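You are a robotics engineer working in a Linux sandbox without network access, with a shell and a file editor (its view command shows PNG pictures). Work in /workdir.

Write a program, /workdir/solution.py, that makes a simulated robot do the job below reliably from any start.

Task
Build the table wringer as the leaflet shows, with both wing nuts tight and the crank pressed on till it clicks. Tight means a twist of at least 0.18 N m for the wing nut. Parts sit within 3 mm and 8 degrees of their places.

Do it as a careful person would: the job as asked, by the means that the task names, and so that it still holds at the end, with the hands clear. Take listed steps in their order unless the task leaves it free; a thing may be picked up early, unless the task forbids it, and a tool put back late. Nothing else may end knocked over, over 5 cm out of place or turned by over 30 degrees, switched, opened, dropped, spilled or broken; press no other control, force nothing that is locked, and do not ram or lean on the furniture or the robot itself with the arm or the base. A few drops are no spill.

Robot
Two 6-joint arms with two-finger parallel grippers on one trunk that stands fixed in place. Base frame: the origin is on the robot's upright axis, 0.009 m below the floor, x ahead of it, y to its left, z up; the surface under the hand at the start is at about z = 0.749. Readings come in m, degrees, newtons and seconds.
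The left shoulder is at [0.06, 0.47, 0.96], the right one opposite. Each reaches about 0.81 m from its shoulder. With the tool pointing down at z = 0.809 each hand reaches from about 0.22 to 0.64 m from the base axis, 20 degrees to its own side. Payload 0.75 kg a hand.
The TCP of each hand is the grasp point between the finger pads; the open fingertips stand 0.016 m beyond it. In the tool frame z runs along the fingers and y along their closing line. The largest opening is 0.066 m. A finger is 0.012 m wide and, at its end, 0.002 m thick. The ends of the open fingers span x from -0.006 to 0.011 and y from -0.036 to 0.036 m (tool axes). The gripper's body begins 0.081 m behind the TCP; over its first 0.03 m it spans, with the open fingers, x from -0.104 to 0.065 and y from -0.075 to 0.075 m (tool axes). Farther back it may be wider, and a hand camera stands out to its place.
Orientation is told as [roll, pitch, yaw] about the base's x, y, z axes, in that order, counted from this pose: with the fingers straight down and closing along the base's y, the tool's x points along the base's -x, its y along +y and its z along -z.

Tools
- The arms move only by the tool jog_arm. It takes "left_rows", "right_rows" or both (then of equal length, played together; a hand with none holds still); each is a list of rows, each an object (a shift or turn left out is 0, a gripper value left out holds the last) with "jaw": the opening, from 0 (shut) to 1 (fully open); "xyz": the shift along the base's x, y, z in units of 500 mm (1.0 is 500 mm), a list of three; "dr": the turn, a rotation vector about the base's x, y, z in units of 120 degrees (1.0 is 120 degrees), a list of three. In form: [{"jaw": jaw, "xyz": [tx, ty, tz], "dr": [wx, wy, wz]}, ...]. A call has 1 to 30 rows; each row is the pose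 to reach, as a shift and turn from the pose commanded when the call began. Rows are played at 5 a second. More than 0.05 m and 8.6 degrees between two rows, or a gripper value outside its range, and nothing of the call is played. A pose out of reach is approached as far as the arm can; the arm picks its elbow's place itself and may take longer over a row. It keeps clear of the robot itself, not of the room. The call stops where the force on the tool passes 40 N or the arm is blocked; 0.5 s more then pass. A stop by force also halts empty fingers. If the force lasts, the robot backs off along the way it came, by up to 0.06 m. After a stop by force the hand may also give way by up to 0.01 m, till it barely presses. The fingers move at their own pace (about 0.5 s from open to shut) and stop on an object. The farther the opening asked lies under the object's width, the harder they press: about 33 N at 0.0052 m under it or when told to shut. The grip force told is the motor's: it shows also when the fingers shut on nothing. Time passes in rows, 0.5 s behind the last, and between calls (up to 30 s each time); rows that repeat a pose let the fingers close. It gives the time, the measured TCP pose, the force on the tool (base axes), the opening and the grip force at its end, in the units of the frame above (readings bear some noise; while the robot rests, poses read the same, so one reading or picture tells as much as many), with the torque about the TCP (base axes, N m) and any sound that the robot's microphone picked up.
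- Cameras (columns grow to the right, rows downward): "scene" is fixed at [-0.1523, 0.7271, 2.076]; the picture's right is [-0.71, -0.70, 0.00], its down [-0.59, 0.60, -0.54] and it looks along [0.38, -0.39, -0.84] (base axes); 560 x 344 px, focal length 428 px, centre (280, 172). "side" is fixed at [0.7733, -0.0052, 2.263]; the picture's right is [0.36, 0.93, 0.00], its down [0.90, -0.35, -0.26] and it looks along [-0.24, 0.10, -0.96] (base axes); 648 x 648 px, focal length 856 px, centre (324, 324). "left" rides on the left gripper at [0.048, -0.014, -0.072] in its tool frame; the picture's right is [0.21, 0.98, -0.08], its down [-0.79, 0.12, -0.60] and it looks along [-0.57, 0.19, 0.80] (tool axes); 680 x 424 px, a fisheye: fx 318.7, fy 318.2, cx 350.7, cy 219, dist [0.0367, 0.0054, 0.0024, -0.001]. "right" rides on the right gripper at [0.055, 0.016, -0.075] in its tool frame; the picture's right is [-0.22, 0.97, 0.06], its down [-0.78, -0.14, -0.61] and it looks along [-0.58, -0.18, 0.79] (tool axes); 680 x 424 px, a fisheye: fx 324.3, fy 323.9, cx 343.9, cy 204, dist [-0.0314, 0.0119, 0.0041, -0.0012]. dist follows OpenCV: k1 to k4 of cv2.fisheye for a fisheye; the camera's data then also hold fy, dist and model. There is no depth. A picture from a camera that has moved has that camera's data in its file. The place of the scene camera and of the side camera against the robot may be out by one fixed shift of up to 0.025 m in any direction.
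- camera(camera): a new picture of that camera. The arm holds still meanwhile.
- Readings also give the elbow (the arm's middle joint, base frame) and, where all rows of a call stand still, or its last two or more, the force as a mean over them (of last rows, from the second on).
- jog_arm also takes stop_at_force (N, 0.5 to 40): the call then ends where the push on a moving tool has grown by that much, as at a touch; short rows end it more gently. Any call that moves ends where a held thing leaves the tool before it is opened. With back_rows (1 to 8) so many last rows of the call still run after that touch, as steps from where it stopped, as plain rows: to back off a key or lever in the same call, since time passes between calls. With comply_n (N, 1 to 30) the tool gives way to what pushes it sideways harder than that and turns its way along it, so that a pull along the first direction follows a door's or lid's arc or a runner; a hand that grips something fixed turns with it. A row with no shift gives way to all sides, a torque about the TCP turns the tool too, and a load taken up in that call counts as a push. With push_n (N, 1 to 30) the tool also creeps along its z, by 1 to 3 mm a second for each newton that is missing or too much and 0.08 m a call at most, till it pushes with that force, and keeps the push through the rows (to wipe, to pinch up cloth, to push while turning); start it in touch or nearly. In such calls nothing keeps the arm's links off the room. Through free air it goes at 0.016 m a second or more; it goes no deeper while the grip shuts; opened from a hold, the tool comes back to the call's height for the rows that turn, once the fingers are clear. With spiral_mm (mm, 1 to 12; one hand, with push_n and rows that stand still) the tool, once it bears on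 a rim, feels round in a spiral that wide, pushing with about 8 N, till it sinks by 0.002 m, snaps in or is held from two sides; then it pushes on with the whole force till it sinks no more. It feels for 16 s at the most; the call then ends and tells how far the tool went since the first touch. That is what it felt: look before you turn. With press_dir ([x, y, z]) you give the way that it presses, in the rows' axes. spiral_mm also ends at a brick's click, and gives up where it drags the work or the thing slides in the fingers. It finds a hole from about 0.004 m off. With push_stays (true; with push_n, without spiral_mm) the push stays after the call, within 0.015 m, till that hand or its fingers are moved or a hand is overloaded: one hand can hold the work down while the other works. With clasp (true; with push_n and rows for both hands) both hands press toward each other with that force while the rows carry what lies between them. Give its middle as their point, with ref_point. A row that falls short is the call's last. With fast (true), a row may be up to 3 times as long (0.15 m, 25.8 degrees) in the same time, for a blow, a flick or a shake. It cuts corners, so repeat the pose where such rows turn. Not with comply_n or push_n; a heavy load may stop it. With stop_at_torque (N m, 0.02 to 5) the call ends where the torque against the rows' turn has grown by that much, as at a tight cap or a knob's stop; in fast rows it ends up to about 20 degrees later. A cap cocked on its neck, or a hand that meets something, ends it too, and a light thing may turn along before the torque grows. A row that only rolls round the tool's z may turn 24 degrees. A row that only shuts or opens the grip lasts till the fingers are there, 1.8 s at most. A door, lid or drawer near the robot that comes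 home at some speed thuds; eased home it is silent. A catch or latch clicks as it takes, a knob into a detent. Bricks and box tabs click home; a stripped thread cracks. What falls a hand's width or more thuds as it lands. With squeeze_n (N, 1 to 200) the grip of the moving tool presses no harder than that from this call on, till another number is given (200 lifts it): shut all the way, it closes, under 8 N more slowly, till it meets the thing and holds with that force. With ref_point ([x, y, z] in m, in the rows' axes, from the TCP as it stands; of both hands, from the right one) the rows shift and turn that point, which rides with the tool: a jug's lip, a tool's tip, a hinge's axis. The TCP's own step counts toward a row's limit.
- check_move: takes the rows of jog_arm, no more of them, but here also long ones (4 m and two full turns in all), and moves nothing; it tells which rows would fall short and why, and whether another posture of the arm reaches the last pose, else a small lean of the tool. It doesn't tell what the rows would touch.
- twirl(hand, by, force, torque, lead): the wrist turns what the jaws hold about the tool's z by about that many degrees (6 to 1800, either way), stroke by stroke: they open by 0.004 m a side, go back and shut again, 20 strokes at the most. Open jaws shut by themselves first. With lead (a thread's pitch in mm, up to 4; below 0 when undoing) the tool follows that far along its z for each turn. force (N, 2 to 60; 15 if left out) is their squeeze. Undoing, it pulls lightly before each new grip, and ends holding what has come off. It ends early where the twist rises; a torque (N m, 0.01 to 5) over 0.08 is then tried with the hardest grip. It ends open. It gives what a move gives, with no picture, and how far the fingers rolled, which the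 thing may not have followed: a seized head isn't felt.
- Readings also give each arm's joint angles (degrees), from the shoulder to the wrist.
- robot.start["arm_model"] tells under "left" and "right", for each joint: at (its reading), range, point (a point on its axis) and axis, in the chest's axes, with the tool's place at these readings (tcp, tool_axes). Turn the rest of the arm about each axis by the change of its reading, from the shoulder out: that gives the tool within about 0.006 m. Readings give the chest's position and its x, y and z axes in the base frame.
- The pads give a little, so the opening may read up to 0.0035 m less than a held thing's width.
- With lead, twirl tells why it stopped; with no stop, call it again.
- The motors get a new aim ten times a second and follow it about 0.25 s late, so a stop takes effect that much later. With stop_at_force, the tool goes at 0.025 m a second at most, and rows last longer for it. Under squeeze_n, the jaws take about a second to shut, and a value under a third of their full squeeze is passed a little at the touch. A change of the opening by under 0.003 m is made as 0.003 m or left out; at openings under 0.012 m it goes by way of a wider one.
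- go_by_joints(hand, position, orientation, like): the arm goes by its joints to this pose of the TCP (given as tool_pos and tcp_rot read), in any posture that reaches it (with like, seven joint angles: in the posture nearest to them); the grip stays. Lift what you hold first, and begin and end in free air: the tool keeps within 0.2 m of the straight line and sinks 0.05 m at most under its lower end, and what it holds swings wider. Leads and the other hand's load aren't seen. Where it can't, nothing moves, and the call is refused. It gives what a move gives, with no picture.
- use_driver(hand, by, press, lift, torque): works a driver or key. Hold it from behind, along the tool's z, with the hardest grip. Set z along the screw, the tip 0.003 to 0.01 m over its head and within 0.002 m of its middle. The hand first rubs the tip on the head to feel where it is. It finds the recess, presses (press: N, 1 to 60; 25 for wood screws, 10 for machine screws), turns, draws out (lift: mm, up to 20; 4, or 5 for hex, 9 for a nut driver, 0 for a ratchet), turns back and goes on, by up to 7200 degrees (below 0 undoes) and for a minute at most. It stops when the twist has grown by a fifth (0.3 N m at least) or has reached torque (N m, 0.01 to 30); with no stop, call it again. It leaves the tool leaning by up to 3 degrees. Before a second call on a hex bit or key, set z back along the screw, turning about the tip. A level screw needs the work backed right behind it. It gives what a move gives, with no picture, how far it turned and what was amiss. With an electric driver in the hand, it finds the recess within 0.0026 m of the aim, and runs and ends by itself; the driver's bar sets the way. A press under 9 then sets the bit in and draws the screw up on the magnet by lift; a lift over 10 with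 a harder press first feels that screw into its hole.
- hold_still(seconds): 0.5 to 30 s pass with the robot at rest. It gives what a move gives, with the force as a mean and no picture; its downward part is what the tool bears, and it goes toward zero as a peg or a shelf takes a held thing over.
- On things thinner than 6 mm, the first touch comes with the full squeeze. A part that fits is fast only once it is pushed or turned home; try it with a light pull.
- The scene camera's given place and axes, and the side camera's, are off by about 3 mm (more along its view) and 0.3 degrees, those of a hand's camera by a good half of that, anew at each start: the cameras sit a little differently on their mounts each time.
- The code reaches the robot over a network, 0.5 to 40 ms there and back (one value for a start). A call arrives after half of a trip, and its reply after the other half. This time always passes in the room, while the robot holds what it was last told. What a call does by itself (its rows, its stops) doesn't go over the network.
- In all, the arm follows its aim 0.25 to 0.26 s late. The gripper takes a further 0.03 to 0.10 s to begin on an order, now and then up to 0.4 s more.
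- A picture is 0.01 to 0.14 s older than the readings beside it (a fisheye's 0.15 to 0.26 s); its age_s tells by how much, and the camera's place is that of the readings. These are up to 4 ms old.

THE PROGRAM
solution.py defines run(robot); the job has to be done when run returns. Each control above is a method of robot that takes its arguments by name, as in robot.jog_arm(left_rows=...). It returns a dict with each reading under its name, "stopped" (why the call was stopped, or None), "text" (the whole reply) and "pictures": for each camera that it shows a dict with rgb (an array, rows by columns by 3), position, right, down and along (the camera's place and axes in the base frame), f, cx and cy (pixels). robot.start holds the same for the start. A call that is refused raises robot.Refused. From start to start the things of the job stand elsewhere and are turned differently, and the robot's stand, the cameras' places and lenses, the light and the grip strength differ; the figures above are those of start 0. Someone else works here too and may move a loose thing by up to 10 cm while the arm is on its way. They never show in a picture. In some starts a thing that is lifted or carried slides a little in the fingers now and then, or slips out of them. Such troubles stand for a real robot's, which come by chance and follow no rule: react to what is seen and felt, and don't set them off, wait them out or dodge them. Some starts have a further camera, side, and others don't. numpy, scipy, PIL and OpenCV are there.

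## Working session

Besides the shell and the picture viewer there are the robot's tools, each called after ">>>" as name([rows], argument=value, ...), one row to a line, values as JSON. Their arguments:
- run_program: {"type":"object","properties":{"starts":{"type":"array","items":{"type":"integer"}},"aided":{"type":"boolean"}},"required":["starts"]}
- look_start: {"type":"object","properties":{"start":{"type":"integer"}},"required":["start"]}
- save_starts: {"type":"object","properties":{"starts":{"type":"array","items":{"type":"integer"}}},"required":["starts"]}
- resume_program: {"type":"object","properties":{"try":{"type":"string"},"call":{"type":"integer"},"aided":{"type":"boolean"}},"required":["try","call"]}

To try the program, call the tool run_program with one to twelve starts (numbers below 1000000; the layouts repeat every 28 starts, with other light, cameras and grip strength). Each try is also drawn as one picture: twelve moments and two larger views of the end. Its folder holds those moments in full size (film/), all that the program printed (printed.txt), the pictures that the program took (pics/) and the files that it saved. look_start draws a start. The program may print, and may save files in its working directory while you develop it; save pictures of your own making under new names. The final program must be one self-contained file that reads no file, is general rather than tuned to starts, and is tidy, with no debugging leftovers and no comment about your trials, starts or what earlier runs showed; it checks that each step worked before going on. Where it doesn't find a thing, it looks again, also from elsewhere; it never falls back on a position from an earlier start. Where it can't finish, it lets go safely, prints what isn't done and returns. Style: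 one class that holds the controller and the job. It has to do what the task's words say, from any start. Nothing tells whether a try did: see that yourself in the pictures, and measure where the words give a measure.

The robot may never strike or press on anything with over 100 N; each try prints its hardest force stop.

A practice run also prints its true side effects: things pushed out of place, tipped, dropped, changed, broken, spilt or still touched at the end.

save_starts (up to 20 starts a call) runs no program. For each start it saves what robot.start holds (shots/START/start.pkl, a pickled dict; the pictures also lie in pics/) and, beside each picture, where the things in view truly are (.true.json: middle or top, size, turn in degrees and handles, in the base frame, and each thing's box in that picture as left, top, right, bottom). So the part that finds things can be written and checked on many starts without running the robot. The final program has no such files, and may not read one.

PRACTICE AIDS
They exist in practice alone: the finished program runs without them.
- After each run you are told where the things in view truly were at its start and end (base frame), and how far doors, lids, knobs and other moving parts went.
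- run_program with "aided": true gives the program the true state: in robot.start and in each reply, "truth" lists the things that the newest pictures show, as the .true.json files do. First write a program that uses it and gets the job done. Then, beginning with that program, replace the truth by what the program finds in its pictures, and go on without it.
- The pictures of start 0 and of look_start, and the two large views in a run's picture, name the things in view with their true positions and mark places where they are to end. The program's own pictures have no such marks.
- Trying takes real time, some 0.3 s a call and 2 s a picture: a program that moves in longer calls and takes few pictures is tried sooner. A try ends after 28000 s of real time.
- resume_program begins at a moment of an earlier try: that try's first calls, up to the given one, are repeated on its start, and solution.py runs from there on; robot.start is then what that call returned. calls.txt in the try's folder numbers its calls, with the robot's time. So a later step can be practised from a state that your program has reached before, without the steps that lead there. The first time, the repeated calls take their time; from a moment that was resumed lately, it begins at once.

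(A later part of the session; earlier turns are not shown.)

```bash
cd /workdir && wc src/* && ls dev && dev/sb 047_start0; tail -60 runs/047_start0/out.txt | cut -c1-200
```

```text
   144    560   4127 src/a_geom.py
   144    895   7261 src/b_shape.py
   229   1619  11099 src/c_parts.py
   133    839   6437 src/d_arm.py
   242   1490  12070 src/e_see.py
   194   1349  10440 src/f_find.py
   298   2081  15563 src/f_plan.py
    88    647   5172 src/f_tow.py
   160   1009   8455 src/g_move.py
   281   1736  15989 src/h_look.py
    66    385   3934 src/i_plan.py
   281   1783  15877 src/j_handle.py
   190   1387  11579 src/k_fasten.py
    76    313   3300 src/l_job.py
     4      3     48 src/m_run.py
  2530  16096 131351 total
a.png
b.png
base0.py
c1.py
c2.py
c3.py
c4.py
c5.py
c6.py
c7.py
c8.py
cal.py
e1.py
e2.py
e3.py
e4.py
ed.py
harness.py
kin.py
lg
lib.py
lo
m1.py
m2.py
m3.py
mk
moves.txt
n1.py
o0.txt
o1.txt
obs18.pkl
off18.pkl
p1.py
p2.py
p7.py
p8.py
p9.py
pall
par
plan_view.py
pv
rs
sb
t1.py
t10.py
t11.py
t12.py
t13.py
t14.py
t15.py
t16.py
t17.py
t18.py
t2.py
t20.py
t21.py
t3.py
t4.py
t5.py
t6.py
t7.py
t8.py
t9.py
tl
tv.py
util.py
x1.py
x2.py
x3.py
x4.py
x5.py
x6.py
x7.py
x8.py
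x9.py
xb.py
xr.py
z1.py
== 047_start0
; 785 <cran1>; 867 it does not go on; 910 thud; 921 it is not seen at its seat; 1018 it does not go on; 1075 snap; 1082 no finger can reach its end(+6);  File "solution.py", line 2598, in run;  File "solution.py", line 2606, in main;  File "solution.py", line 2465, in persist; 1122 <end>
1080 1731   SEAT cream [-8.5  0.3 -0.1  0.   0.  -0.1] [-8.4  0.6  1. ] tilt 90 yaw -133.0 z [0.807, 0.853]
1082 1734   frame frame s51 w48 n482 [ 1.7  1.6  0.5  0.2 -0.1  0.4] 
1082 1734   seated cream s29 w14 n101 [ 3.9 -6.  -1.  -0.1 -0.1 -0.8] 
1082 1734   SEAT cream [-8.6  0.4 -0.6  0.  -0.7  0.1] [-8.4  0.6  1. ] tilt 90 yaw -133.0 z [0.807, 0.853]
1082 1734 SETBACK no finger can reach its end
1086 1739   frame frame s38 w33 n318 [ 1.1  2.9  0.1  0.3 -0.3  0.2] 
1086 1739   seated cream s29 w20 n78 [-0.4  0.  -0.2 -0.2 -0.3  0.3] 
1086 1739   SEAT cream [-8.3  0.7 -0.8  0.  -0.3  0.3] [-8.4  0.6  1. ] tilt 90 yaw -133.0 z [0.807, 0.853]
1088 1742   frame frame s49 w47 n497 [ 1.4  1.8  0.3  0.3 -0.1  0.4] 
1088 1742   seated cream s27 w8 n95 [-0.9  0.9 -0.1 -0.1 -0.1 -0.2] 
1090 1746   frame frame s47 w44 n432 [-0.4  0.3 -0.4 -0.  -0.3  0.2] 
1090 1746   seated cream s25 w23 n52 [ 0.2 -0.2  0.4 -0.2 -0.2 -0.5] 
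1090 1746   SEAT cream [-8.5  0.9 -0.6  0.  -0.   0. ] [-8.4  0.6  1. ] tilt 90 yaw -133.0 z [0.807, 0.853]
1090 1746 SETBACK no finger can reach its end
1094 1750   frame frame s46 w43 n429 [-0.3  0.5 -0.6  0.1 -0.3  0.3] 
1094 1750   seated cream s25 w22 n52 [ 0.2  0.1  0.2  0.2  0.2 -0.1] 
1094 1750   SEAT cream [-8.7  0.5 -0.3  0.  -0.6 -0.4] [-8.4  0.6  1. ] tilt 90 yaw -133.0 z [0.807, 0.853]
1096 1754   frame frame s51 w48 n495 [ 1.7  1.7  0.4  0.3 -0.1  0.4] 
1096 1754   seated cream s28 w11 n103 [-0.4 -0.   0.6  0.2  0.2 -0.3] 
1096 1754   SEAT cream [-8.6  0.7 -0.5  0.  -0.5 -0.1] [-8.4  0.6  1. ] tilt 90 yaw -133.0 z [0.807, 0.853]
1096 1754 SETBACK no finger can reach its end
1100 1759   frame frame s41 w36 n269 [-0.4 -0.7  0.2 -0.2  0.  -0.4] 
1100 1759   seated cream s31 w24 n77 [ 0.2  0.4  2.3 -0.1 -0.2  0.8] 
1100 1759   SEAT cream [-8.5  0.4  1.9  0.  -0.6  1. ] [-8.4  0.6  1. ] tilt 90 yaw -133.0 z [0.807, 0.853]
1102 1762   frame frame s51 w48 n486 [ 1.8  1.7  0.2  0.3 -0.1  0.4] 
1102 1762   seated cream s32 w23 n87 [ 0.3 -0.1 -0.1  0.2  0.2  0.3] 
1102 1762   SEAT cream [-8.6  0.9 -0.1  0.  -0.8  0.1] [-8.4  0.6  1. ] tilt 90 yaw -133.0 z [0.807, 0.853]
1102 1762 SETBACK no finger can reach its end
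1106 1767   frame frame s41 w36 n248 [-0.8 -1.   0.3 -0.2  0.1 -0.4] 
1106 1767   seated cream s33 w28 n78 [ 0.4  0.4  2.2 -0.3 -0.3  0.8] 
1106 1767   SEAT cream [-8.7  0.5  2.3  0.  -0.5  1.1] [-8.4  0.6  1. ] tilt 90 yaw -133.0 z [0.807, 0.853]
1108 1770   frame frame s51 w48 n487 [ 1.8  1.7 -0.1  0.3 -0.1  0.4] 
1108 1770   seated cream s31 w18 n86 [ 0.3  0.1 -0.6  0.   0.   0.1] 
1108 1770   SEAT cream [-8.6  0.6 -0.5  0.  -0.9  0.1] [-8.4  0.6  1. ] tilt 90 yaw -133.0 z [0.807, 0.853]
1108 1770 SETBACK no finger can reach its end
1112 1775   frame frame s40 w35 n313 [ 1.6  3.2  0.1  0.3 -0.3  0.4] 
1112 1775   seated cream s29 w17 n85 [-0.5  0.  -0.5 -0.  -0.   0.5] 
1112 1775   SEAT cream [-8.2  1.1 -0.8  0.  -1.1  0.9] [-8.4  0.6  1. ] tilt 90 yaw -133.0 z [0.807, 0.853]
1114 1778   frame frame s52 w49 n463 [ 1.6  1.5  0.2  0.2 -0.1  0.5] 
1114 1778   seated cream s31 w17 n91 [ 0.5 -0.4 -0.2  0.1  0.1  0.2] 
1114 1778   SEAT cream [-8.8  0.8 -0.7  0.  -0.7  0.2] [-8.4  0.6  1. ] tilt 90 yaw -133.0 z [0.807, 0.853]
1114 1778 SETBACK no finger can reach its end
1118 1783   frame frame s40 w35 n256 [-0.5 -0.4  0.1 -0.1  0.1 -0.3] 
1118 1783   seated cream s33 w24 n77 [-0.1  0.9  2.2 -0.2 -0.2  0.5] 
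1118 1783   SEAT cream [-8.2  0.3  1.7  0.  -0.4  0.8] [-8.4  0.6  1. ] tilt 90 yaw -133.0 z [0.807, 0.853]
1120 1786   frame frame s51 w48 n485 [ 1.8  1.6  0.6  0.3 -0.1  0.4] 
1120 1786   seated cream s30 w17 n91 [ 0.3  0.1 -0.   0.2  0.2  0.2] 
1120 1786   SEAT cream [-8.5 -0.   1.2  0.  -0.1  0.6] [-8.4  0.6  1. ] tilt 90 yaw -133.0 z [0.807, 0.853]
1120 1786 SETBACK no finger can reach its end
Traceback (most recent call last):
  File "solution.py", line 2598, in run
    try: main(J)
         ~~~~^^^
  File "solution.py", line 2606, in main
    for n,e in steps: J.trace('step',None,None,(n,0,n,e)); J.persist(J.fit_part,n,e)
                                                           ~~~~~~~~~^^^^^^^^^^^^^^^^
  File "solution.py", line 2465, in persist
    raise Setback(why)
<run_path>.Setback: no finger can reach its end
1122 1789 == checkpoint end cpu 46
```

```bash
cd /workdir && cat src/k_fasten.py src/l_job.py src/m_run.py
```

```text
    # ------------------------------------------------------------ nuts and crank

    def turn(self, arm, nut, grip, *angles, free=False):
        """Rolls the tool clockwise about a nut's axis; gives the twist that it then exerts."""
        self.line(arm, *nut @ rz(-np.array(angles, float)) @ grip, pace=0.07, free=free)
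        return -read_tool(self.reply, arm.name)[:3, 2] @ self.reply[arm.name + "_moment"]

    def start_nut(self, arm, seat):
        """Turns a nut, held by the tips of its wings, onto its stud until it bears a pull."""
        lined_up, entry, _ = np.array(STAGES["wing nut"]) * self.scale * MM
        seats = seat @ rz(np.arange(0, 360, 5))
        seat = seats[np.abs(solve(arm, self.frame.pose @ seats @ inv(arm.hold))[:, 5] + 155).argmin()]
        for aside in SIDESTEPS:
            aim = shift(*aside) @ seat
            self.travel(arm, self.frame.pose @ shift(z=lined_up + 0.012) @ aim @ inv(arm.hold))
            base = self.line_up(arm, shift(z=lined_up) @ aim)
            pressed, grip = base @ shift(z=entry - 0.008) @ aim, inv(arm.hold)
            angles = np.arange(0, 311, 10)
            free = leeway(solve(arm, shift(z=0.012) @ pressed @ rz(-angles) @ grip)) > -3
            most = angles[np.cumprod(free) > 0].max(initial=0)
            if most < 240:
                raise Setback("it sits askew in the fingers")
            self.lower(arm, base, aim, entry + 0.002, entry - 0.008, pace=0.004)
            self.turn(arm, pressed, grip, most / 3, most * 2 / 3, most)
            resting = arm.tool
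            self.line(arm, shift(z=0.01) @ resting, pace=0.006, free=False)
            base = self.see_frame(self.check_load(arm))
            self.trace("pulltest %.1f" % (gap(arm.tool, resting)[2] * 1e3), None, arm.load, misfit("wing nut", inv(base) @ arm.load.pose, shift(z=entry) @ seat))
            if gap(arm.load.pose, base @ seat)[2] < entry + 0.0035:
                self.line(arm, resting, pace=0.006, free=False)
                return self.leave_at(arm, level(resting @ arm.hold, (base @ seat)[2, 3] + entry - MM))
        raise Setback("its thread does not catch")

    def tighten(self, nut):
        """Runs a nut down by its boss; where that slips, the fingers' edges drive its wings."""
        arm, form, opening = self.arms["left"], nut.kind.form, nut.kind.grips[0].opening
        grip = shift(z=0.0105) @ DOWN @ inv(TIP)
        axis = nut.pose @ rz(solve(arm, nut.pose @ grip)[5])   # angles about it are the wrist's roll
        self.travel(arm, axis @ shift(z=0.03) @ grip, opening)
        view = self.look(arm)
        floor = (self.see_frame(view) @ seat_of("wing nut", nut.end, self.scale))[2, 3]
        found = max((track(view, expect(form, nut.pose @ rz(yaw), (1.5, 1.5, 1.5, 0.3, 0.3, 8)),
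                           self.bodies(nut), 300) for yaw in range(0, 180, 20)), key=lambda f: f.score)
        self.trace("nut", view, nut, found)
        roll, twist = wrap(heading(axis[:3, 0]) - heading(found.pose[:3, 0]) + 150, 180) - 60, 0
        self.turn(arm, axis @ shift(z=0.03), grip, roll, free=True)
        for _ in range(22):
            self.turn(arm, axis, grip, (arm.joints[5] + roll) / 2, roll, free=True)
            self.settle(arm, axis @ rz(-roll) @ grip, 2, 1)
            self.set_jaws(arm, 0)
            self.trace("boss w%.1f" % (arm.width * 1e3), None, nut, gap(arm.tool, shift(z=floor - axis[2, 3]) @ axis @ rz(-roll) @ grip))
            if arm.width < 0.008:
                self.lose(nut)
            if not 0.008 <= arm.width < 0.02:
                raise Setback("the fingers missed its boss")
            twist = 0
            while twist < TIGHT and roll < (60 if twist < SNUG else 152):
                roll += 45 if twist < SNUG else 8
                twist = max(twist, self.turn(arm, axis, grip, roll))
                self.trace("twist %.2f" % twist, None, nut, gap(arm.tool, axis @ rz(-roll) @ grip))
            self.set_jaws(arm, opening)
            nut.pose = axis @ rz(90 - roll + 38 * (twist >= TIGHT))
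            if twist >= TIGHT:
                break
            roll -= 180 if twist < SNUG else 195
            axis[2, 3] = max(axis[2, 3] - PITCH / 2, floor)
        self.withdraw(arm, back=0.04)
        return twist >= TIGHT

    def see_shaft(self, view):
        """The frame's pose, shifted so that the drive shaft's end is where it is seen."""
        roller, base = self.named("cream roller")[0], self.see_frame(view, 4, 1.5)
        seat = base @ seat_of("cream roller", 1, self.scale)
        end = shape([lathe((0, 0, 0), 0, [(140, 5), (180, 5)], "mirror")], self.scale, 1)
        others = [(form, base @ inv(self.frame.pose) @ pose) for form, pose in self.bodies(roller, self.busy.load)]
        found = track(view, expect(end, seat @ shift(gap(inv(self.frame.pose) @ roller.pose, SAME)[0]),
                                   (1.5, 1.3, 0.7, 0.1, 0.1, 0.1), base),
                      [*others, (self.busy.load.kind.form, self.busy.load.pose)])
        self.trace("shaft", view, Record(kind=Record(name="shaft", form=end, twins=SAME[None]), pose=seat), found)
        return found.pose @ inv(seat) @ base

    def feel_for_shaft(self, arm, base, seat):
        """Presses the hub lightly on the shaft's end and circles it until it has slid on."""
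        def place():
            return gap(inv(base) @ arm.tool @ arm.hold, seat)[:3]

        spokes = rx(np.arange(0, 361, 24))[:, :3, :3]
        centre, radius = np.array([STAGES["crank"][1] * self.scale * MM, 0, 0]), 0.8 * MM
        self.push(arm, base @ shift(*centre) @ seat @ inv(arm.hold), -3 * base[:3, 0], 6)
        while radius < 5.5 * MM and centre[0] > 7 * MM:
            self.trace("feel %.1f" % (radius * 1e3), None, arm.load, gap(inv(base) @ arm.tool @ arm.hold, seat))
            if place()[0] < centre[0] - 2.5 * MM:
                centre, radius = place(), 0.8 * MM
            ring = base @ shift(*(centre + radius * spokes[:, :, 1]).T) @ seat @ inv(arm.hold)
            if self.push(arm, ring, spokes @ [-3.3, 0, 0.5] @ base[:3, :3].T, 1):
                break
            radius += 0.8 * MM
        self.trace("felt", None, arm.load, gap(inv(base) @ arm.tool @ arm.hold, seat))
        self.push(arm, arm.tool, -base[:3, 0])
        return place()[0] < 9 * MM

    def slip_crank_on(self, arm, seat):
        """Slides the crank's hub onto the shaft, nearing it in steps that the joints learn from."""
        self.snapped = False
        lined_up, entry, _ = np.array(STAGES["crank"]) * self.scale * MM
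        for _ in range(3):
            self.travel(arm, self.frame.pose @ shift(x=lined_up) @ seat @ inv(arm.hold) @ shift(z=-0.035))
            base = self.see_shaft(self.check_load(arm))
            for ahead in (24, 18, 13, 9, 6, 3.5):
                if ahead == 13:
                    self.check_load(arm)
                self.line(arm, base @ shift(x=entry + ahead * MM) @ seat @ inv(arm.hold), pace=0.006)
            self.trace("near", None, arm.load, gap(inv(base) @ arm.tool @ arm.hold, seat))
            if self.feel_for_shaft(arm, base, seat):
                self.set_jaws(arm, arm.width + 0.005)
                self.note(self.robot.hold_still(seconds=2))   # its handle swings down
                return self.leave_at(arm, self.frame.pose @ shift(x=0.003) @ seat_of("crank", 1, self.scale))
            self.line(arm, shift(*base[:3, 0] * 0.03) @ arm.tool, pace=0.008)
        raise Setback("it does not go on")

    def press_crank(self, crank):
        """Clamps the crank's hub against the cheek, with the inner finger holding the shaft."""
        arm, scale = self.arms["left"], self.scale * MM
        if not self.snapped:
            error = self.seat_error(crank)
            if norm(error[1:3]) > 0.005:
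                self.lose(crank)
                return False
            self.prod(1, HUB_END * scale + error[0], min((HUB_END + 2) * scale, 125 * scale + 63 * MM), 80.5)
        if not self.snapped:
            ground = self.ground(self.frame, *(thing for thing in self.things if thing.kind.name in STAGES))
            paths = clamp_paths(self.scale)
            easiest = effort(arm, self.frame.pose @ paths, OPEN, ground, 0).max(1).argmin()
            side, path = SIDES[easiest], paths[easiest]
            self.travel(arm, self.frame.pose @ path[0], OPEN)
            base = self.see_frame(self.look(arm))
            for tool in base @ path[1:4]:
                self.line(arm, tool, pace=0.005)
            if not self.line(arm, *base @ path[4:-1], pace=0.006, free=False):
                self.trace("clamp at", None, crank, gap(inv(base) @ arm.tool, path[-1]))
                self.push(arm, base @ path[-1], base[:3, :3] @ [0, 6 * side, -24])
                self.trace("clamp down", None, crank, gap(inv(base) @ arm.tool, path[-1]))
                self.set_jaws(arm, 0)
                self.trace("clamp shut %.1f" % (arm.width / scale), None, crank, gap(inv(base) @ arm.tool, path[-1]))
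                self.set_jaws(arm, OPEN)
            self.push(arm, base @ path[-2], np.zeros(3))
            self.line(arm, *base @ path[[3, 0]], pace=0.01)
        if not self.centre_rollers() or not self.snapped:
            raise Setback("it does not click home")
        return True

    def centre_rollers(self):
        """Pushes rollers that have slid along back by a shaft's end; tells whether they then sit."""
        for _ in range(4):
            for name, height, reach in (("cream roller", 80.5, HUB_END), ("grey roller", 120.5, 156)):
                off = self.seat_error(self.named(name)[0])[0]
                if abs(off) > 1.8 * MM:
                    x = (reach if off > 0 else 156) * self.scale * MM
                    self.prod(np.sign(off), x + abs(off), x, height)
                    break
            else:
                return True
        return False

    def prod(self, end, start, goal, height):
        """Pushes what stands out at an end of the wringer from one x to another, by the fingertips."""
        arm, way = self.arms["left"], np.array([-end, 0, 0])
        tools = rz(90 - 90 * end) @ shift(goal, 0, height * self.scale * MM) @ PRODS
        ahead = shift(*-way * (start - goal + 0.008))
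        costs = effort(arm, self.frame.pose @ ahead @ tools, 0, self.ground(), 0.01) - 8 * tools[:, :3, 2] @ way
        if np.isinf(costs.min()):
            raise Setback("no finger can reach its end")
        tool = tools[costs.argmin()]
        self.travel(arm, self.frame.pose @ ahead @ tool @ shift(z=-0.05), OPEN)
        base = self.see_frame(self.look(arm))
        for back in (0.024, 0.012, 0.005, 0):
            self.line(arm, base @ ahead @ shift(*-way * back) @ tool, pace=0.006, opening=0)
        levers, way, lead = levers_of(arm.name, arm.joints), base[:3, :3] @ way, goal - start
        give = way @ (levers.T / STIFFNESS @ levers) @ way
        self.line(arm, shift(*way * lead) @ base @ tool, pace=0.004, free=False)
        for _ in range(40):
            left = gap(base @ tool, arm.tool)[:3] @ way
            if left < 0.6 * MM or lead > min(MOST_LEAD, 17 * give):
                break
            lead += np.clip(0.8 * left, MM, max(2 * give, 2 * MM))
            self.push(arm, shift(*way * min(lead, 0)) @ base @ tool, way * max(lead, 0) / give)
        self.trace("prod %.1f F%.1f give %.1f" % ((start - goal) * 1e3, lead / give, give * 1e3), None, self.frame, gap(inv(base) @ arm.tool, tool))
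        self.push(arm, shift(*-way * (left + 0.004)) @ base @ tool, np.zeros(3))
        self.line(arm, base @ ahead @ tool @ shift(z=-0.05), pace=0.015)

    # ------------------------------------------------------------ the job

    def persist(self, step, *args, tries=12):
        """Repeats a step until it tells that it is done, getting over setbacks on the way."""
        why = "it takes too many attempts"
        for _ in range(tries):
            try:
                if step(*args):
                    return
            except (Setback, self.robot.Refused) as setback:
                why = str(setback)
                self.trace("setback", None, None, why)
                self.recover()
        raise Setback(why)

    def clear_away(self, thing):
        leg = self.next_leg(thing)
        if leg.stop is None or norm((leg.stop - thing.pose)[:3, 3]) > 0.012:
            self.advance(thing, leg)
        return leg.lifts

    def draw_frame_near(self):
        """Slides the frame towards where the left hand can work on it upright, clearing its way."""
        pulls = self.next_pulls()[1]
        self.swept = [self.frame.pose, *(pose for pull in pulls for pose in pull.poses)]
        for thing in self.in_the_way():
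            with suppress(Setback):
                self.persist(self.clear_away, thing, tries=4)
        self.swept = []
        if pulls:
            self.pull_frame(pulls[0])
            self.trace("pulled", None, self.frame, gap(self.frame.pose, pulls[0].poses[-1]))
        return not pulls

    def check_seat(self, thing):
        error = self.seat_error(thing)
        for _ in range(4):
            if "roller" in thing.kind.name and abs(error[0]) > 1.3 * MM and error[2] < 3 * MM:
                self.slide_roller(thing, -error[0])
                error = self.seat_error(thing)
        return sits(thing.kind, error)

    def fit_part(self, name, end):
        """Takes a part one step on; tells whether it is then fast in its place."""
        thing = min((thing for thing in self.named(name) if not thing.seated),
                    key=lambda thing: (not thing.placed, thing.failures // 2))
        thing.end, thing.failures = end, thing.failures + 1
        if not thing.placed:
            self.advance(thing, self.next_leg(thing))
        if thing.placed:
            finish = {"wing nut": self.tighten, "crank": self.press_crank}.get(name, self.check_seat)
            thing.placed = thing.seated = finish(thing)
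        thing.failures -= 1
        return thing.seated

    def build(self):
        steps = [("finding the parts", self.map_table), ("placing the frame", self.draw_frame_near),
                 ("measuring the frame", self.study_frame)]
        steps += [(name, self.fit_part, name, end)
                  for name, kind in make_kinds(1.0).items() if name in STAGES for end in SIDES[:kind.count]]
        steps[3:] = sorted(steps[3:], key=lambda step: list(STAGES).index(step[0]))
        try:
            while steps:
                self.trace("step", None, None, steps[0])
                self.persist(*steps[0][1:])
                steps.pop(0)
            print("The wringer is built.")
        except Setback as setback:
            print(f"Stopped at {steps[0][0]}: {setback}. Not done:", ", ".join(step[0] for step in steps))
        with suppress(Setback):
            self.persist(self.park, tries=3)

    def park(self):
        self.take_turn(None)
        return True


def run(robot):
    WringerJob(robot).build()
```

```bash
cd /workdir && cat src/a_geom.py src/c_parts.py src/d_arm.py
```

```text
"""Builds the table wringer with two soft arms, guided by the hand cameras."""
import time
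from contextlib import suppress
from types import SimpleNamespace as Record

import cv2
import numpy as np
from numpy.lib.stride_tricks import sliding_window_view
from scipy.spatial import ConvexHull
from scipy.spatial.transform import Rotation

MM = 1e-3
SAME = np.eye(4)


# ---------------------------------------------------------------- rigid motions

def spin(vector):
    """Pose that turns about a rotation vector given in radians."""
    out = np.eye(4)
    out[:3, :3] = cv2.Rodrigues(np.asarray(vector, float))[0]
    return out


def plane_turn(degrees, i, j):
    c, s = np.cos(np.radians(degrees)), np.sin(np.radians(degrees))
    out = np.zeros((*np.shape(c), 4, 4)) + SAME
    out[..., i, i], out[..., i, j], out[..., j, i], out[..., j, j] = c, -s, s, c
    return out


def rx(degrees):
    return plane_turn(degrees, 1, 2)


def ry(degrees):
    return plane_turn(degrees, 2, 0)


def rz(degrees):
    return plane_turn(degrees, 0, 1)


def shift(x=0.0, y=0.0, z=0.0):
    out = np.zeros((*np.broadcast(x, y, z).shape, 4, 4)) + SAME
    out[..., 0, 3], out[..., 1, 3], out[..., 2, 3] = x, y, z
    return out


def inv(pose):
    out = np.eye(4)
    out[:3, :3] = pose[:3, :3].T
    out[:3, 3] = -pose[:3, 3] @ pose[:3, :3]
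    return out


def apply(pose, points):
    return np.asarray(points) @ pose[:3, :3].T + pose[:3, 3]


def apply_each(poses, points):
    return points @ np.swapaxes(poses[..., :3, :3], -1, -2) + poses[..., None, :3, 3]


def nudge(step):
    """Pose from six numbers: a shift and a rotation vector."""
    out = spin(step[3:])
    out[:3, 3] = step[:3]
    return out


def gap(pose, origin):
    """Shift and rotation vector, in the outer axes, that lead from origin to pose."""
    turn = Rotation.from_matrix(pose[:3, :3] @ origin[:3, :3].T).as_rotvec()
    return np.concatenate([pose[:3, 3] - origin[:3, 3], turn])


def moved(origin, step):
    """The pose that lies a gap away from origin."""
    out = spin(step[3:]) @ origin
    out[:3, 3] = origin[:3, 3] + step[:3]
    return out


def norm(vector):
    return np.linalg.norm(vector, axis=-1)


def unit(vector):
    vector = np.asarray(vector, float)
    return vector / (norm(vector)[..., None] + 1e-12)


def heading(vector):
    return float(np.degrees(np.arctan2(vector[1], vector[0])))


def wrap(degrees, period=360.0):
    return (degrees + period / 2) % period - period / 2


def angle(a, b):
    return float(np.degrees(np.arccos(np.clip(unit(a) @ unit(b), -1, 1))))


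# ---------------------------------------------------------------- cameras

def project(lens, points):
    """Pixels of points given in the camera's frame."""
    x, y, z = points[..., 0], points[..., 1], points[..., 2]
    if lens.dist is None:
        gain = 1 / np.maximum(z, 1e-6)
    else:
        r = np.hypot(x, y) + 1e-12
        t = np.arctan2(r, z)
        t2, k = np.minimum(t * t, 2.0), lens.dist
        gain = t * (1 + t2 * (k[0] + t2 * (k[1] + t2 * (k[2] + t2 * k[3])))) / r
    return np.stack([lens.cx + lens.fx * x * gain, lens.cy + lens.fy * y * gain], -1)


def rays(lens, pixels):
    """Unit rays, in the camera's frame, through pixels."""
    pixels = np.asarray(pixels, float)
    x, y = (pixels[..., 0] - lens.cx) / lens.fx, (pixels[..., 1] - lens.cy) / lens.fy
    if lens.dist is None:
        return unit(np.stack([x, y, np.ones_like(x)], -1))
    r = np.hypot(x, y) + 1e-12
    t, k = r, lens.dist
    for _ in range(6):
        t2 = t * t
        t = r / (1 + t2 * (k[0] + t2 * (k[1] + t2 * (k[2] + t2 * k[3]))))
    return np.stack([np.sin(t) * x / r, np.sin(t) * y / r, np.cos(t)], -1)


def camera_of(picture):
    """Lens and pose of the camera that took a picture."""
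    lens = Record(fx=picture["f"], fy=picture.get("fy", picture["f"]), cx=picture["cx"] - 0.5,
                  cy=picture["cy"] - 0.5, dist=picture.get("dist"))
    u, _, vt = np.linalg.svd(np.column_stack([picture[k] for k in ("right", "down", "along")]))
    pose = shift(*picture["position"])
    pose[:3, :3] = u @ vt
    return lens, pose



# ---------------------------------------------------------------- the kit, in millimetres

PAINTS = ["none", "table", "green", "steel", "wood", "brass", "red", "cream", "grey", "white",
          "black", "mirror", "bore"]
SIDES = (1, -1)
CHEEK, STUD = 135.0, 21.5   # the slotted cheeks along the frame's x, their studs along its y
POST_TOP, STUD_TOP, SLOT_FLOOR, HUB_END = 179.7, 206.0, 60.0, 186.5
WEIGHTS = {"cream roller": 5.3, "grey roller": 5.2, "bar": 4.4, "brass block": 1.7, "crank": 0.8}   # N


def frame_solids():
    solids = [box(-155, 155, -68, 68, 0, 7, "green")]
    for end in SIDES:
        x0, x1 = end * CHEEK - 10, end * CHEEK + 10
        solids += [box(end * 101.5, end * 104.5, -49.5, 49.5, 7, 13, "green"),
                   box(-101.5, 101.5, end * 46.5, end * 49.5, 7, 13, "green"),
                   prism([(-62, 7), (62, 7), (31, 40), (-31, 40)], 0, x0, x1, "green"),
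                   box(x0, x1, -6.75, 6.75, 40, SLOT_FLOOR, "green"),
                   lathe((end * CHEEK, STUD, 0), 2,
                         [(POST_TOP, 3), (STUD_TOP - 1, 3), (STUD_TOP, 2)], "steel")]
        for s in SIDES:
            post = [(s * 6.75, 40), (s * 31, 40), (s * 31, 156), (s * 13, 156), (s * 6.75, 148)]
            solids += [prism(post, 0, x0, x1, "green"),
                       box(x0, x1, s * 13, s * 31, 156, POST_TOP, "green")]
    return solids


def pan_solids():
    def ring(x, y, c):
        half = [(x, y - c), (x - c, y), (c - x, y), (-x, y - c)]
        return half + [(-a, -b) for a, b in half]
    outer, inner = ring(100, 45, 3.5), ring(97.5, 42.5, 2.5)
    walls = [prism([outer[i - 1], outer[i], inner[i], inner[i - 1]], 2, 0, 18, "white")
             for i in range(8)]
    return [prism(inner, 2, 0, 2, "white"), *walls]


def bearing_solids():
    ears = [box(a * 11.2, a * 15.7, b * 6, b * 17, 0, 20, "wood") for a in SIDES for b in SIDES]
    return [box(-15.7, 15.7, -6, 6, 0, 15.5, "wood"), *ears]


def roller_solids(paint, reach):
    return [lathe((0, 0, 0), 0, [(-110, 20), (110, 20)], paint),
            lathe((0, 0, 0), 0, [(-156, 5), (-110, 5)], "steel"),
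            lathe((0, 0, 0), 0, [(110, 5), (reach, 5)], "steel")]


def block_solids():
    flanges = [box(s * 11.2, s * 15.7, -17, 17, 0, 34.5, "brass") for s in SIDES]
    return [box(-11, 11, -6, 6, 0, 34.5, "brass"), *flanges,
            lathe((0, 0, 0), 2, [(34.5, 3), (46, 3)], "brass")]


def tube(radius, bore, height, paint):
    return [lathe((0, 0, 0), 2, [(0, radius), (height, radius)], paint),
            lathe((0, 0, 0), 2, [(-0.05, bore), (height + 0.05, bore)], "bore")]


def bar_solids(z=0):
    solids = [box(-115, 115, -16, 16, z, z + 14, "green")]
    for end in SIDES:
        solids += [box(end * 115, end * 155, -31, 31, z, z + 14, "green"),
                   lathe((end * CHEEK, STUD, z), 2, [(13, 4.25), (14.05, 4.25)], "black")]
    return solids


def nut_solids():
    wing = np.array([(6.3, 2.5), (11.7, 5), (18.3, 15.8), (18.1, 20), (13.5, 21.2), (6.3, 11.6)])
    return [*tube(7.65, 3.35, 12.2, "mirror"), *(prism(wing * (s, 1), 0, -1.8, 1.8, "mirror") for s in SIDES)]


def crank_solids():
    return [lathe((0, 0, 0), 2, [(0, 13), (28, 13)], "green"), box(0, 64, -8, 8, 23, 28, "green"),
            lathe((56, 0, 0), 2, [(28, 8), (48, 10.5), (68, 11), (88, 8)], "red")]


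def rest_solids():
    solids = [box(-130, 130, -4.2, 4.2, 0, 3, "wood")]
    for end in SIDES:
        solids.append(box(end * 130, end * 141, -58, 58, 0, 20, "wood"))
        solids += [box(end * 130, end * 141, y - 2.5, y + 2.5, 20, 28, "wood")
                   for y in (-47.5, -25, 25, 47.5)]
    return solids


def leaflet_solids():
    return [prism([(-98, 0), (98, 0), (59, 272)], 0, -215, 215, "white")]


def finger_solids(opening, knuckles=False):
    """The two fingers in the tool's frame; they toe in, so they hold with their tips."""
    def section(side, z, x0, x1, y0, y1):
        return [(x, side * (opening / 2 + y), z)
                for x, y in ((x0, y0), (x1, y0), (x1, y1), (x0, y1))]
    solids = [loft(section(s, 16, -2.6, 7.6, 0, 2), section(s, -30, -18.8, 16.8, 4.5, 22), "black")
              for s in SIDES]
    if knuckles:
        for s in SIDES:
            middle = section(s, -44, -25, 26, 3, 31)
            solids += [loft(section(s, -30, -19, 17, 4, 22), middle, "black"),
                       loft(middle, section(s, -80, -37, 30, 3, 38), "black")]
    return solids


TIP = shift(2.5 * MM, 0, 12 * MM)   # where the fingertips hold, in the tool's frame
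DOWN = np.diag([-1.0, 1.0, -1.0, 1.0])
# Shut fingers that push against the x axis with an edge of their tips at the origin.
PRODS = np.array([rz(way) @ rx(lean) @ rz(-90) @ DOWN @ shift(-7 * MM, 0, -15.5 * MM)
                  for way in range(30, 151, 10) for lean in (40, 50, 60, 70)])
LEANS = (0, 15, -15, 30, -30, 42, -42)


def pinches(point, across, width, leans=LEANS, seating=45, cost=0.0, room=7):
    """Grips at a point, closing along the y of across, from either side and at several leans.

    Those that lean by no more than seating also serve to put the part into the wringer.
    """
    return [Record(point=np.array(point, float), width=width, room=room, seats=abs(lean) <= seating,
                   turn=across @ ry(lean) @ rz(side) @ DOWN, cost=cost)
            for lean in leans for side in (0, 180)]


def sized(grips, scale):
    """Grips as tool poses in the part's axes, in metres."""
    return [Record(pose=shift(*grip.point * scale * MM) @ grip.turn @ inv(TIP), seats=grip.seats,
                   width=grip.width * scale * MM, cost=grip.cost,
                   opening=(grip.width * scale + 2 * grip.room) * MM) for grip in grips]


def grips_for(name):
    about = (*LEANS, 52, -52, 90, -90, 132, -132)
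    if name == "frame":
        return [grip for s in SIDES for grip in pinches((CHEEK, s * 19, 128), rz(90), 20, room=9)]
    if name == "pan":
        return [*(grip for x in (-16, 0, 16)
                  for grip in pinches((x, 43.8, 12), SAME, 2.5, seating=15, cost=abs(x) / 50)),
                *pinches((98.8, 0, 9), rz(90), 2.5, seating=-1, cost=4)]
    if "roller" in name:
        return [grip for x in (-9, 0, 9)
                for grip in pinches((x, 0, -6), SAME, 40, LEANS, 15, abs(x) / 20)]
    if name == "bar":
        return [grip for x in (-25, 0, 25) for slant in (0, 13, -13)
                for grip in pinches((x, 0, 9 if slant else 7.5), rx(slant), 32, room=6,
                                    seating=20 - abs(x), cost=(abs(x) + abs(slant)) / 6)]
    if name == "bearing":
        return [*pinches((0, 0, 10), rz(90), 31, about, 15),
                *pinches((13, 0, 10), SAME, 34, about, -1, 1.5)]
    if name == "brass block":
        return [*pinches((0, 0, 22), rz(90), 31, about, 30),
                *pinches((13, 0, 20), SAME, 34, about, -1, 2)]
    if name == "buffer":
        return pinches((0, 0, 9.7), SAME, 21, about[:11], 15)
    if name == "wing nut":
        return pinches((0, 0, 15), SAME, 36, (*LEANS, 52, -52, 65, -65, 80, -80, 95, -95, 115, -115,
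                                              135, -135), 0, room=6)
    if name == "crank":
        hub = [(10, 0, (0, -20)), (8, 0, (15,)), (9, 15, (0, 20)), (7.5, 15, (27,)), (7, 15, (34,))]
        handle = [(62, roll, (0, 20, 35)) for roll in (0, 20, -20)]
        grips = [grip for s in SIDES
                 for x, width, cost, places in ((0, 26, 0, hub), (56, 21.7, 3, handle))
                 for z, roll, leans in places
                 for grip in pinches((x, 0, z), rz(-s * roll) @ rx(s * 90) @ rz(s * 90), width,
                                     leans, cost=cost, room=6)]
        for grip in grips:   # it goes on by its hub, with the hand leaning away from the wringer
            grip.seats = grip.point[0] == 0 and grip.turn[2, 2] < -0.4
        return grips
    return []


def clamp_paths(scale):
    """From either side, the open tool's way astride the crank's cheek and hub.

    It ends with the inner fingertip on the shaft.
    """
    way = MM * np.array([(-2, -62, 28), (-2, -52, 22), (-2, -44, 16), (-2, -38, 12), (-2, -24, 9),
                         (0.5, -15, 6), (1, 2, 5), (0, 0, 0)])
    return np.array([shift(*(way * [1, side, 1] + np.array([CHEEK - 10, 0, 85.5]) * scale * MM).T)
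                     @ rx(65 * side) @ ry(2) @ rz(-95 * side) @ DOWN
                     @ shift(2.6 * MM, side * OPEN / 2, -16 * MM) for side in SIDES])


def twins_of(name, period, scale):
    """The turns after which a thing looks and works the same."""
    twins = [rz(yaw) for yaw in range(0, 360, period)]
    if "roller" in name:
        twins = [twin @ rx(roll) for roll in (0, 14, -14, 28, -28) for twin in twins]
    if name == "buffer":
        twins += [shift(z=19.5 * MM * scale) @ rx(180) @ twin for twin in twins[::6]]
    return np.array(twins)


def make_kinds(scale):
    """The kinds of things at the kit's scale.

    A kind looks the same after a turn by its period about its z; it lies on the table in one of
    its lies, usually the first, with some wobble in height, roll and pitch. Its marks are the
    solids that tell its two ends apart.
    """
    def kind(name, solids, count, period, turns=(SAME,), wobble=(1.5, 0.4, 0.4), raised=0, marks=()):
        small = max(norm(item.corners).max() for item in solids) < 60
        form, lies = shape(solids, scale, 1.5 if small else 4), []
        for turn in turns:
            corners = apply(turn, form.corners)
            middle = (corners.min(0) + corners.max(0)) / 2 * (not raised)
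            lies.append(shift(*-middle[:2], raised * scale * MM - corners[:, 2].min()) @ turn)
        return name, Record(name=name, form=form, count=count, period=period, lies=lies,
                            wobble=wobble, small=small, grips=sized(grips_for(name), scale),
                            twins=twins_of(name, period, scale), weight=WEIGHTS.get(name, 0) * scale ** 3,
                            marks=shape(marks, scale, 1.5) if marks else None)

    frame, bar = frame_solids(), bar_solids()
    return dict([
        kind("frame", frame, 1, 360, marks=[item for item in frame if item.paint == "steel"]),
        kind("leaflet", leaflet_solids(), 1, 360, wobble=(2, 2, 0.5)),
        kind("bar", bar, 1, 360, marks=[item for item in bar if item.paint == "black"]),
        kind("grey roller", roller_solids("grey", 156), 1, 180, wobble=(3, 0.01, 1), raised=5),
        kind("pan", pan_solids(), 1, 180),
        kind("cream roller", roller_solids("cream", 180), 1, 360, wobble=(3, 0.01, 1), raised=5,
             marks=[lathe((0, 0, 0), 0, [(160, 5), (180, 5)], "steel")]),
        kind("rest", rest_solids(), 1, 180),
        kind("crank", crank_solids(), 1, 360, (rx(92), rx(-92)), (1.5, 2, 2)),
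        kind("buffer", tube(11, 4.3, 19.5, "red"), 2, 30, (SAME, ry(90))),
        kind("brass block", block_solids(), 2, 180, (SAME, rx(90), ry(90))),
        kind("bearing", bearing_solids(), 2, 180, (SAME, rx(90), ry(90), rx(180))),
        kind("wing nut", nut_solids(), 2, 180, (ry(95), SAME), (1.5, 8, 3)),
    ])


# ---------------------------------------------------------------- the arms

HANDS = ("left", "right")
SHOULDER = {"left": np.array([0.06, 0.47, 0.96]), "right": np.array([0.06, -0.47, 0.96])}
OUTWARD = {"left": 1, "right": -1}
UPPER_ARM, FOREARM, HAND, ELBOW_BEND = 0.3059, 0.3, 0.1997, 11.23
JOINT_LOW = np.array([-100.0, -95, 24, -168, 14, -168])
JOINT_HIGH = np.array([100.0, 66, 165, 168, 121, 168])
OPEN = 66 * MM
PLAY = np.array([0.13, 0.65, 0.45, 0.22, 0.18, 0.12])   # degrees that friction holds a joint back
STIFFNESS = np.array([70, 330, 260, 77, 130, 8.0])      # N m for a radian
SHOULDER_TORQUE = 12.05                                 # N m
OWN_WEIGHTS = np.array([20.9, 12.9, 3.9])               # N that act at the end of each link


def forward(hand, joints):
    """Pose of the tool for six joint angles."""
    waist, shoulder, elbow, twist, pitch, roll = np.moveaxis(joints, -1, 0)
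    return (shift(*SHOULDER[hand]) @ rz(waist) @ ry(shoulder + ELBOW_BEND) @ shift(z=UPPER_ARM)
            @ ry(elbow - ELBOW_BEND) @ shift(z=FOREARM) @ rz(twist) @ ry(pitch) @ rz(roll)
            @ shift(z=HAND))


def postures(hand, poses):
    """Joint angles that reach the poses; the elbow is straight where they are too far."""
    wrist = poses[..., :3, 3] - HAND * poses[..., :3, 2] - SHOULDER[hand]
    bend = np.arccos(np.clip((norm(wrist) ** 2 - UPPER_ARM ** 2 - FOREARM ** 2)
                             / (2 * UPPER_ARM * FOREARM), -1, 1))
    waist = np.arctan2(wrist[..., 1], wrist[..., 0])
    lean = (np.arctan2(norm(wrist[..., :2]), wrist[..., 2])
            - np.arctan2(FOREARM * np.sin(bend), UPPER_ARM + FOREARM * np.cos(bend)))
    cw, sw, cf, sf = np.cos(waist), np.sin(waist), np.cos(lean + bend), np.sin(lean + bend)
    forearm = np.stack([cw * cf, sw * cf, -sf, -sw, cw, 0 * cw, cw * sf, sw * sf, cf], -1)
    m = forearm.reshape(*waist.shape, 3, 3) @ poses[..., :3, :3]
    joints = [waist, lean, bend, np.arctan2(m[..., 1, 2], m[..., 0, 2]),
              np.arccos(np.clip(m[..., 2, 2], -1, 1)), np.arctan2(m[..., 2, 1], -m[..., 2, 0])]
    return np.degrees(np.stack(joints, -1)) + [0, -ELBOW_BEND, ELBOW_BEND, 0, 0, 0]


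def levers_of(hand, joints):
    """How far the fingertips move for a radian of each joint."""
    tips = (forward(hand, joints + np.vstack([np.zeros(6), np.eye(6) / 100])) @ TIP)[:, :3, 3]
    return (tips[1:] - tips[0]) / np.radians(0.01)


def payload(joints):
    """The weight at the tool that the shoulder can just lift."""
    _, shoulder, elbow, twist, pitch, _ = np.radians(np.moveaxis(joints, -1, 0))
    slope = shoulder + elbow
    spans = np.stack([UPPER_ARM * np.sin(shoulder + np.radians(ELBOW_BEND)), FOREARM * np.sin(slope),
                      HAND * (np.sin(slope) * np.cos(pitch) + np.cos(slope) * np.sin(pitch) * np.cos(twist))], -1)
    return (SHOULDER_TORQUE - spans @ OWN_WEIGHTS) / np.maximum(spans.sum(-1), 0.1)


def leeway(joints):
    """Degrees left to the nearest joint limit."""
    return np.minimum(joints - JOINT_LOW, JOINT_HIGH - joints).min(-1)


def paced(hand, path, pace):
    """Postures along a path of postures, about pace apart, that start and end gently."""
    poses = forward(hand, path)
    steps = np.maximum(norm(np.diff(poses[:, :3, 3], axis=0)),
                       0.25 * norm(np.diff(poses[:, :3, :3], axis=0)).max(1))
    way = np.concatenate([[0], np.cumsum(steps + 1e-9)])
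    count = int(np.ceil(way[-1] / pace + min(1.5, 2 * way[-1] / pace)))
    ramp = np.minimum(1, 0.3 + 0.4 * np.arange(count))
    marks = np.cumsum(np.minimum(ramp, ramp[::-1] ** 1.6))
    return np.column_stack([np.interp(marks / marks[-1] * way[-1], way, q) for q in path.T])


def read_tool(reply, hand):
    roll, pitch, yaw = reply[hand + "_tcp_rot"]
    return shift(*reply[hand + "_tool_pos"]) @ rz(yaw) @ ry(pitch) @ rx(roll) @ DOWN


def polar(hand, azimuth, radius, height, tilt=0.0, roll=0.0):
    """A tool pose given round the hand's shoulder; tilt leans the fingers outward."""
    return (shift(*SHOULDER[hand][:2]) @ rz(azimuth) @ shift(radius, 0, height) @ ry(-tilt)
            @ rz(roll) @ DOWN)


# An arm's bias: six joint offsets and two tilts of its base in degrees, the base's shift in mm.
BIAS_SPREAD = np.array([1.5, 1.2, 1.2, 3, 2.5, 3, 0.6, 0.6, 4, 4, 3])


def stand(hand, bias):
    return (shift(*(SHOULDER[hand] + bias[8:] * MM)) @ rx(bias[6]) @ ry(bias[7])
            @ shift(*-SHOULDER[hand]))


def biased(hand, bias, joints):
    """Where the tool truly is when the joints read as given."""
    return stand(hand, bias) @ forward(hand, joints + bias[:6])


def solve(arm, poses):
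    """What the joints read when the tool truly is at the poses."""
    return postures(arm.name, inv(stand(arm.name, arm.bias)) @ poses) - arm.bias[:6]


def adjust(sightings, start):
    """Both arms' biases, the table's height and the kit's scale that best explain the sightings.

    Each sighting is the pose, in a hand's camera, of a thing that stood still at its anchor.
    """
    anchors = list({id(item.anchor): item.anchor for item in sightings}.values())

    def errors(x):
        places = {id(anchor): shift(a * MM, b * MM, x[22] * MM - anchor[2, 3]) @ anchor @ rz(c)
                  for anchor, (a, b, c) in zip(anchors, x[24:].reshape(-1, 3))}
        out = []
        for item in sightings:
            bias = x[:22].reshape(2, 11)[HANDS.index(item.hand)]
            seen = item.seen.copy()
            seen[:3, 3] *= x[23] / 100
            camera = biased(item.hand, bias, item.joints) @ item.mount
            out.append(item.weights @ gap(inv(camera) @ places[id(item.anchor)] @ inv(seen),
                                          np.eye(4)))
        return np.array(out), places[id(anchors[-1])]

    x = np.concatenate([start, np.zeros(3 * len(anchors))])
    usual = np.concatenate([np.zeros(22), [740, 100], np.zeros(3 * len(anchors))])
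    firmness = np.concatenate([BIAS_SPREAD, BIAS_SPREAD, [10, 6], [100] * 3 * len(anchors)]) ** -2.0
    for width in (1000, 30, 12, 6, 4, 4, 4):
        error = errors(x)[0]
        slopes = np.array([(errors(x + 1e-3 * e)[0] - error).ravel() / 1e-3 for e in np.eye(len(x))])
        pull = slopes * np.repeat(1 / (1 + (norm(error) / width) ** 2), 6)
        x = x - np.linalg.solve(pull @ slopes.T + np.diag(firmness),
                                pull @ error.ravel() + firmness * (x - usual))
    return x[:24], errors(x)[1], norm(errors(x)[0])
```

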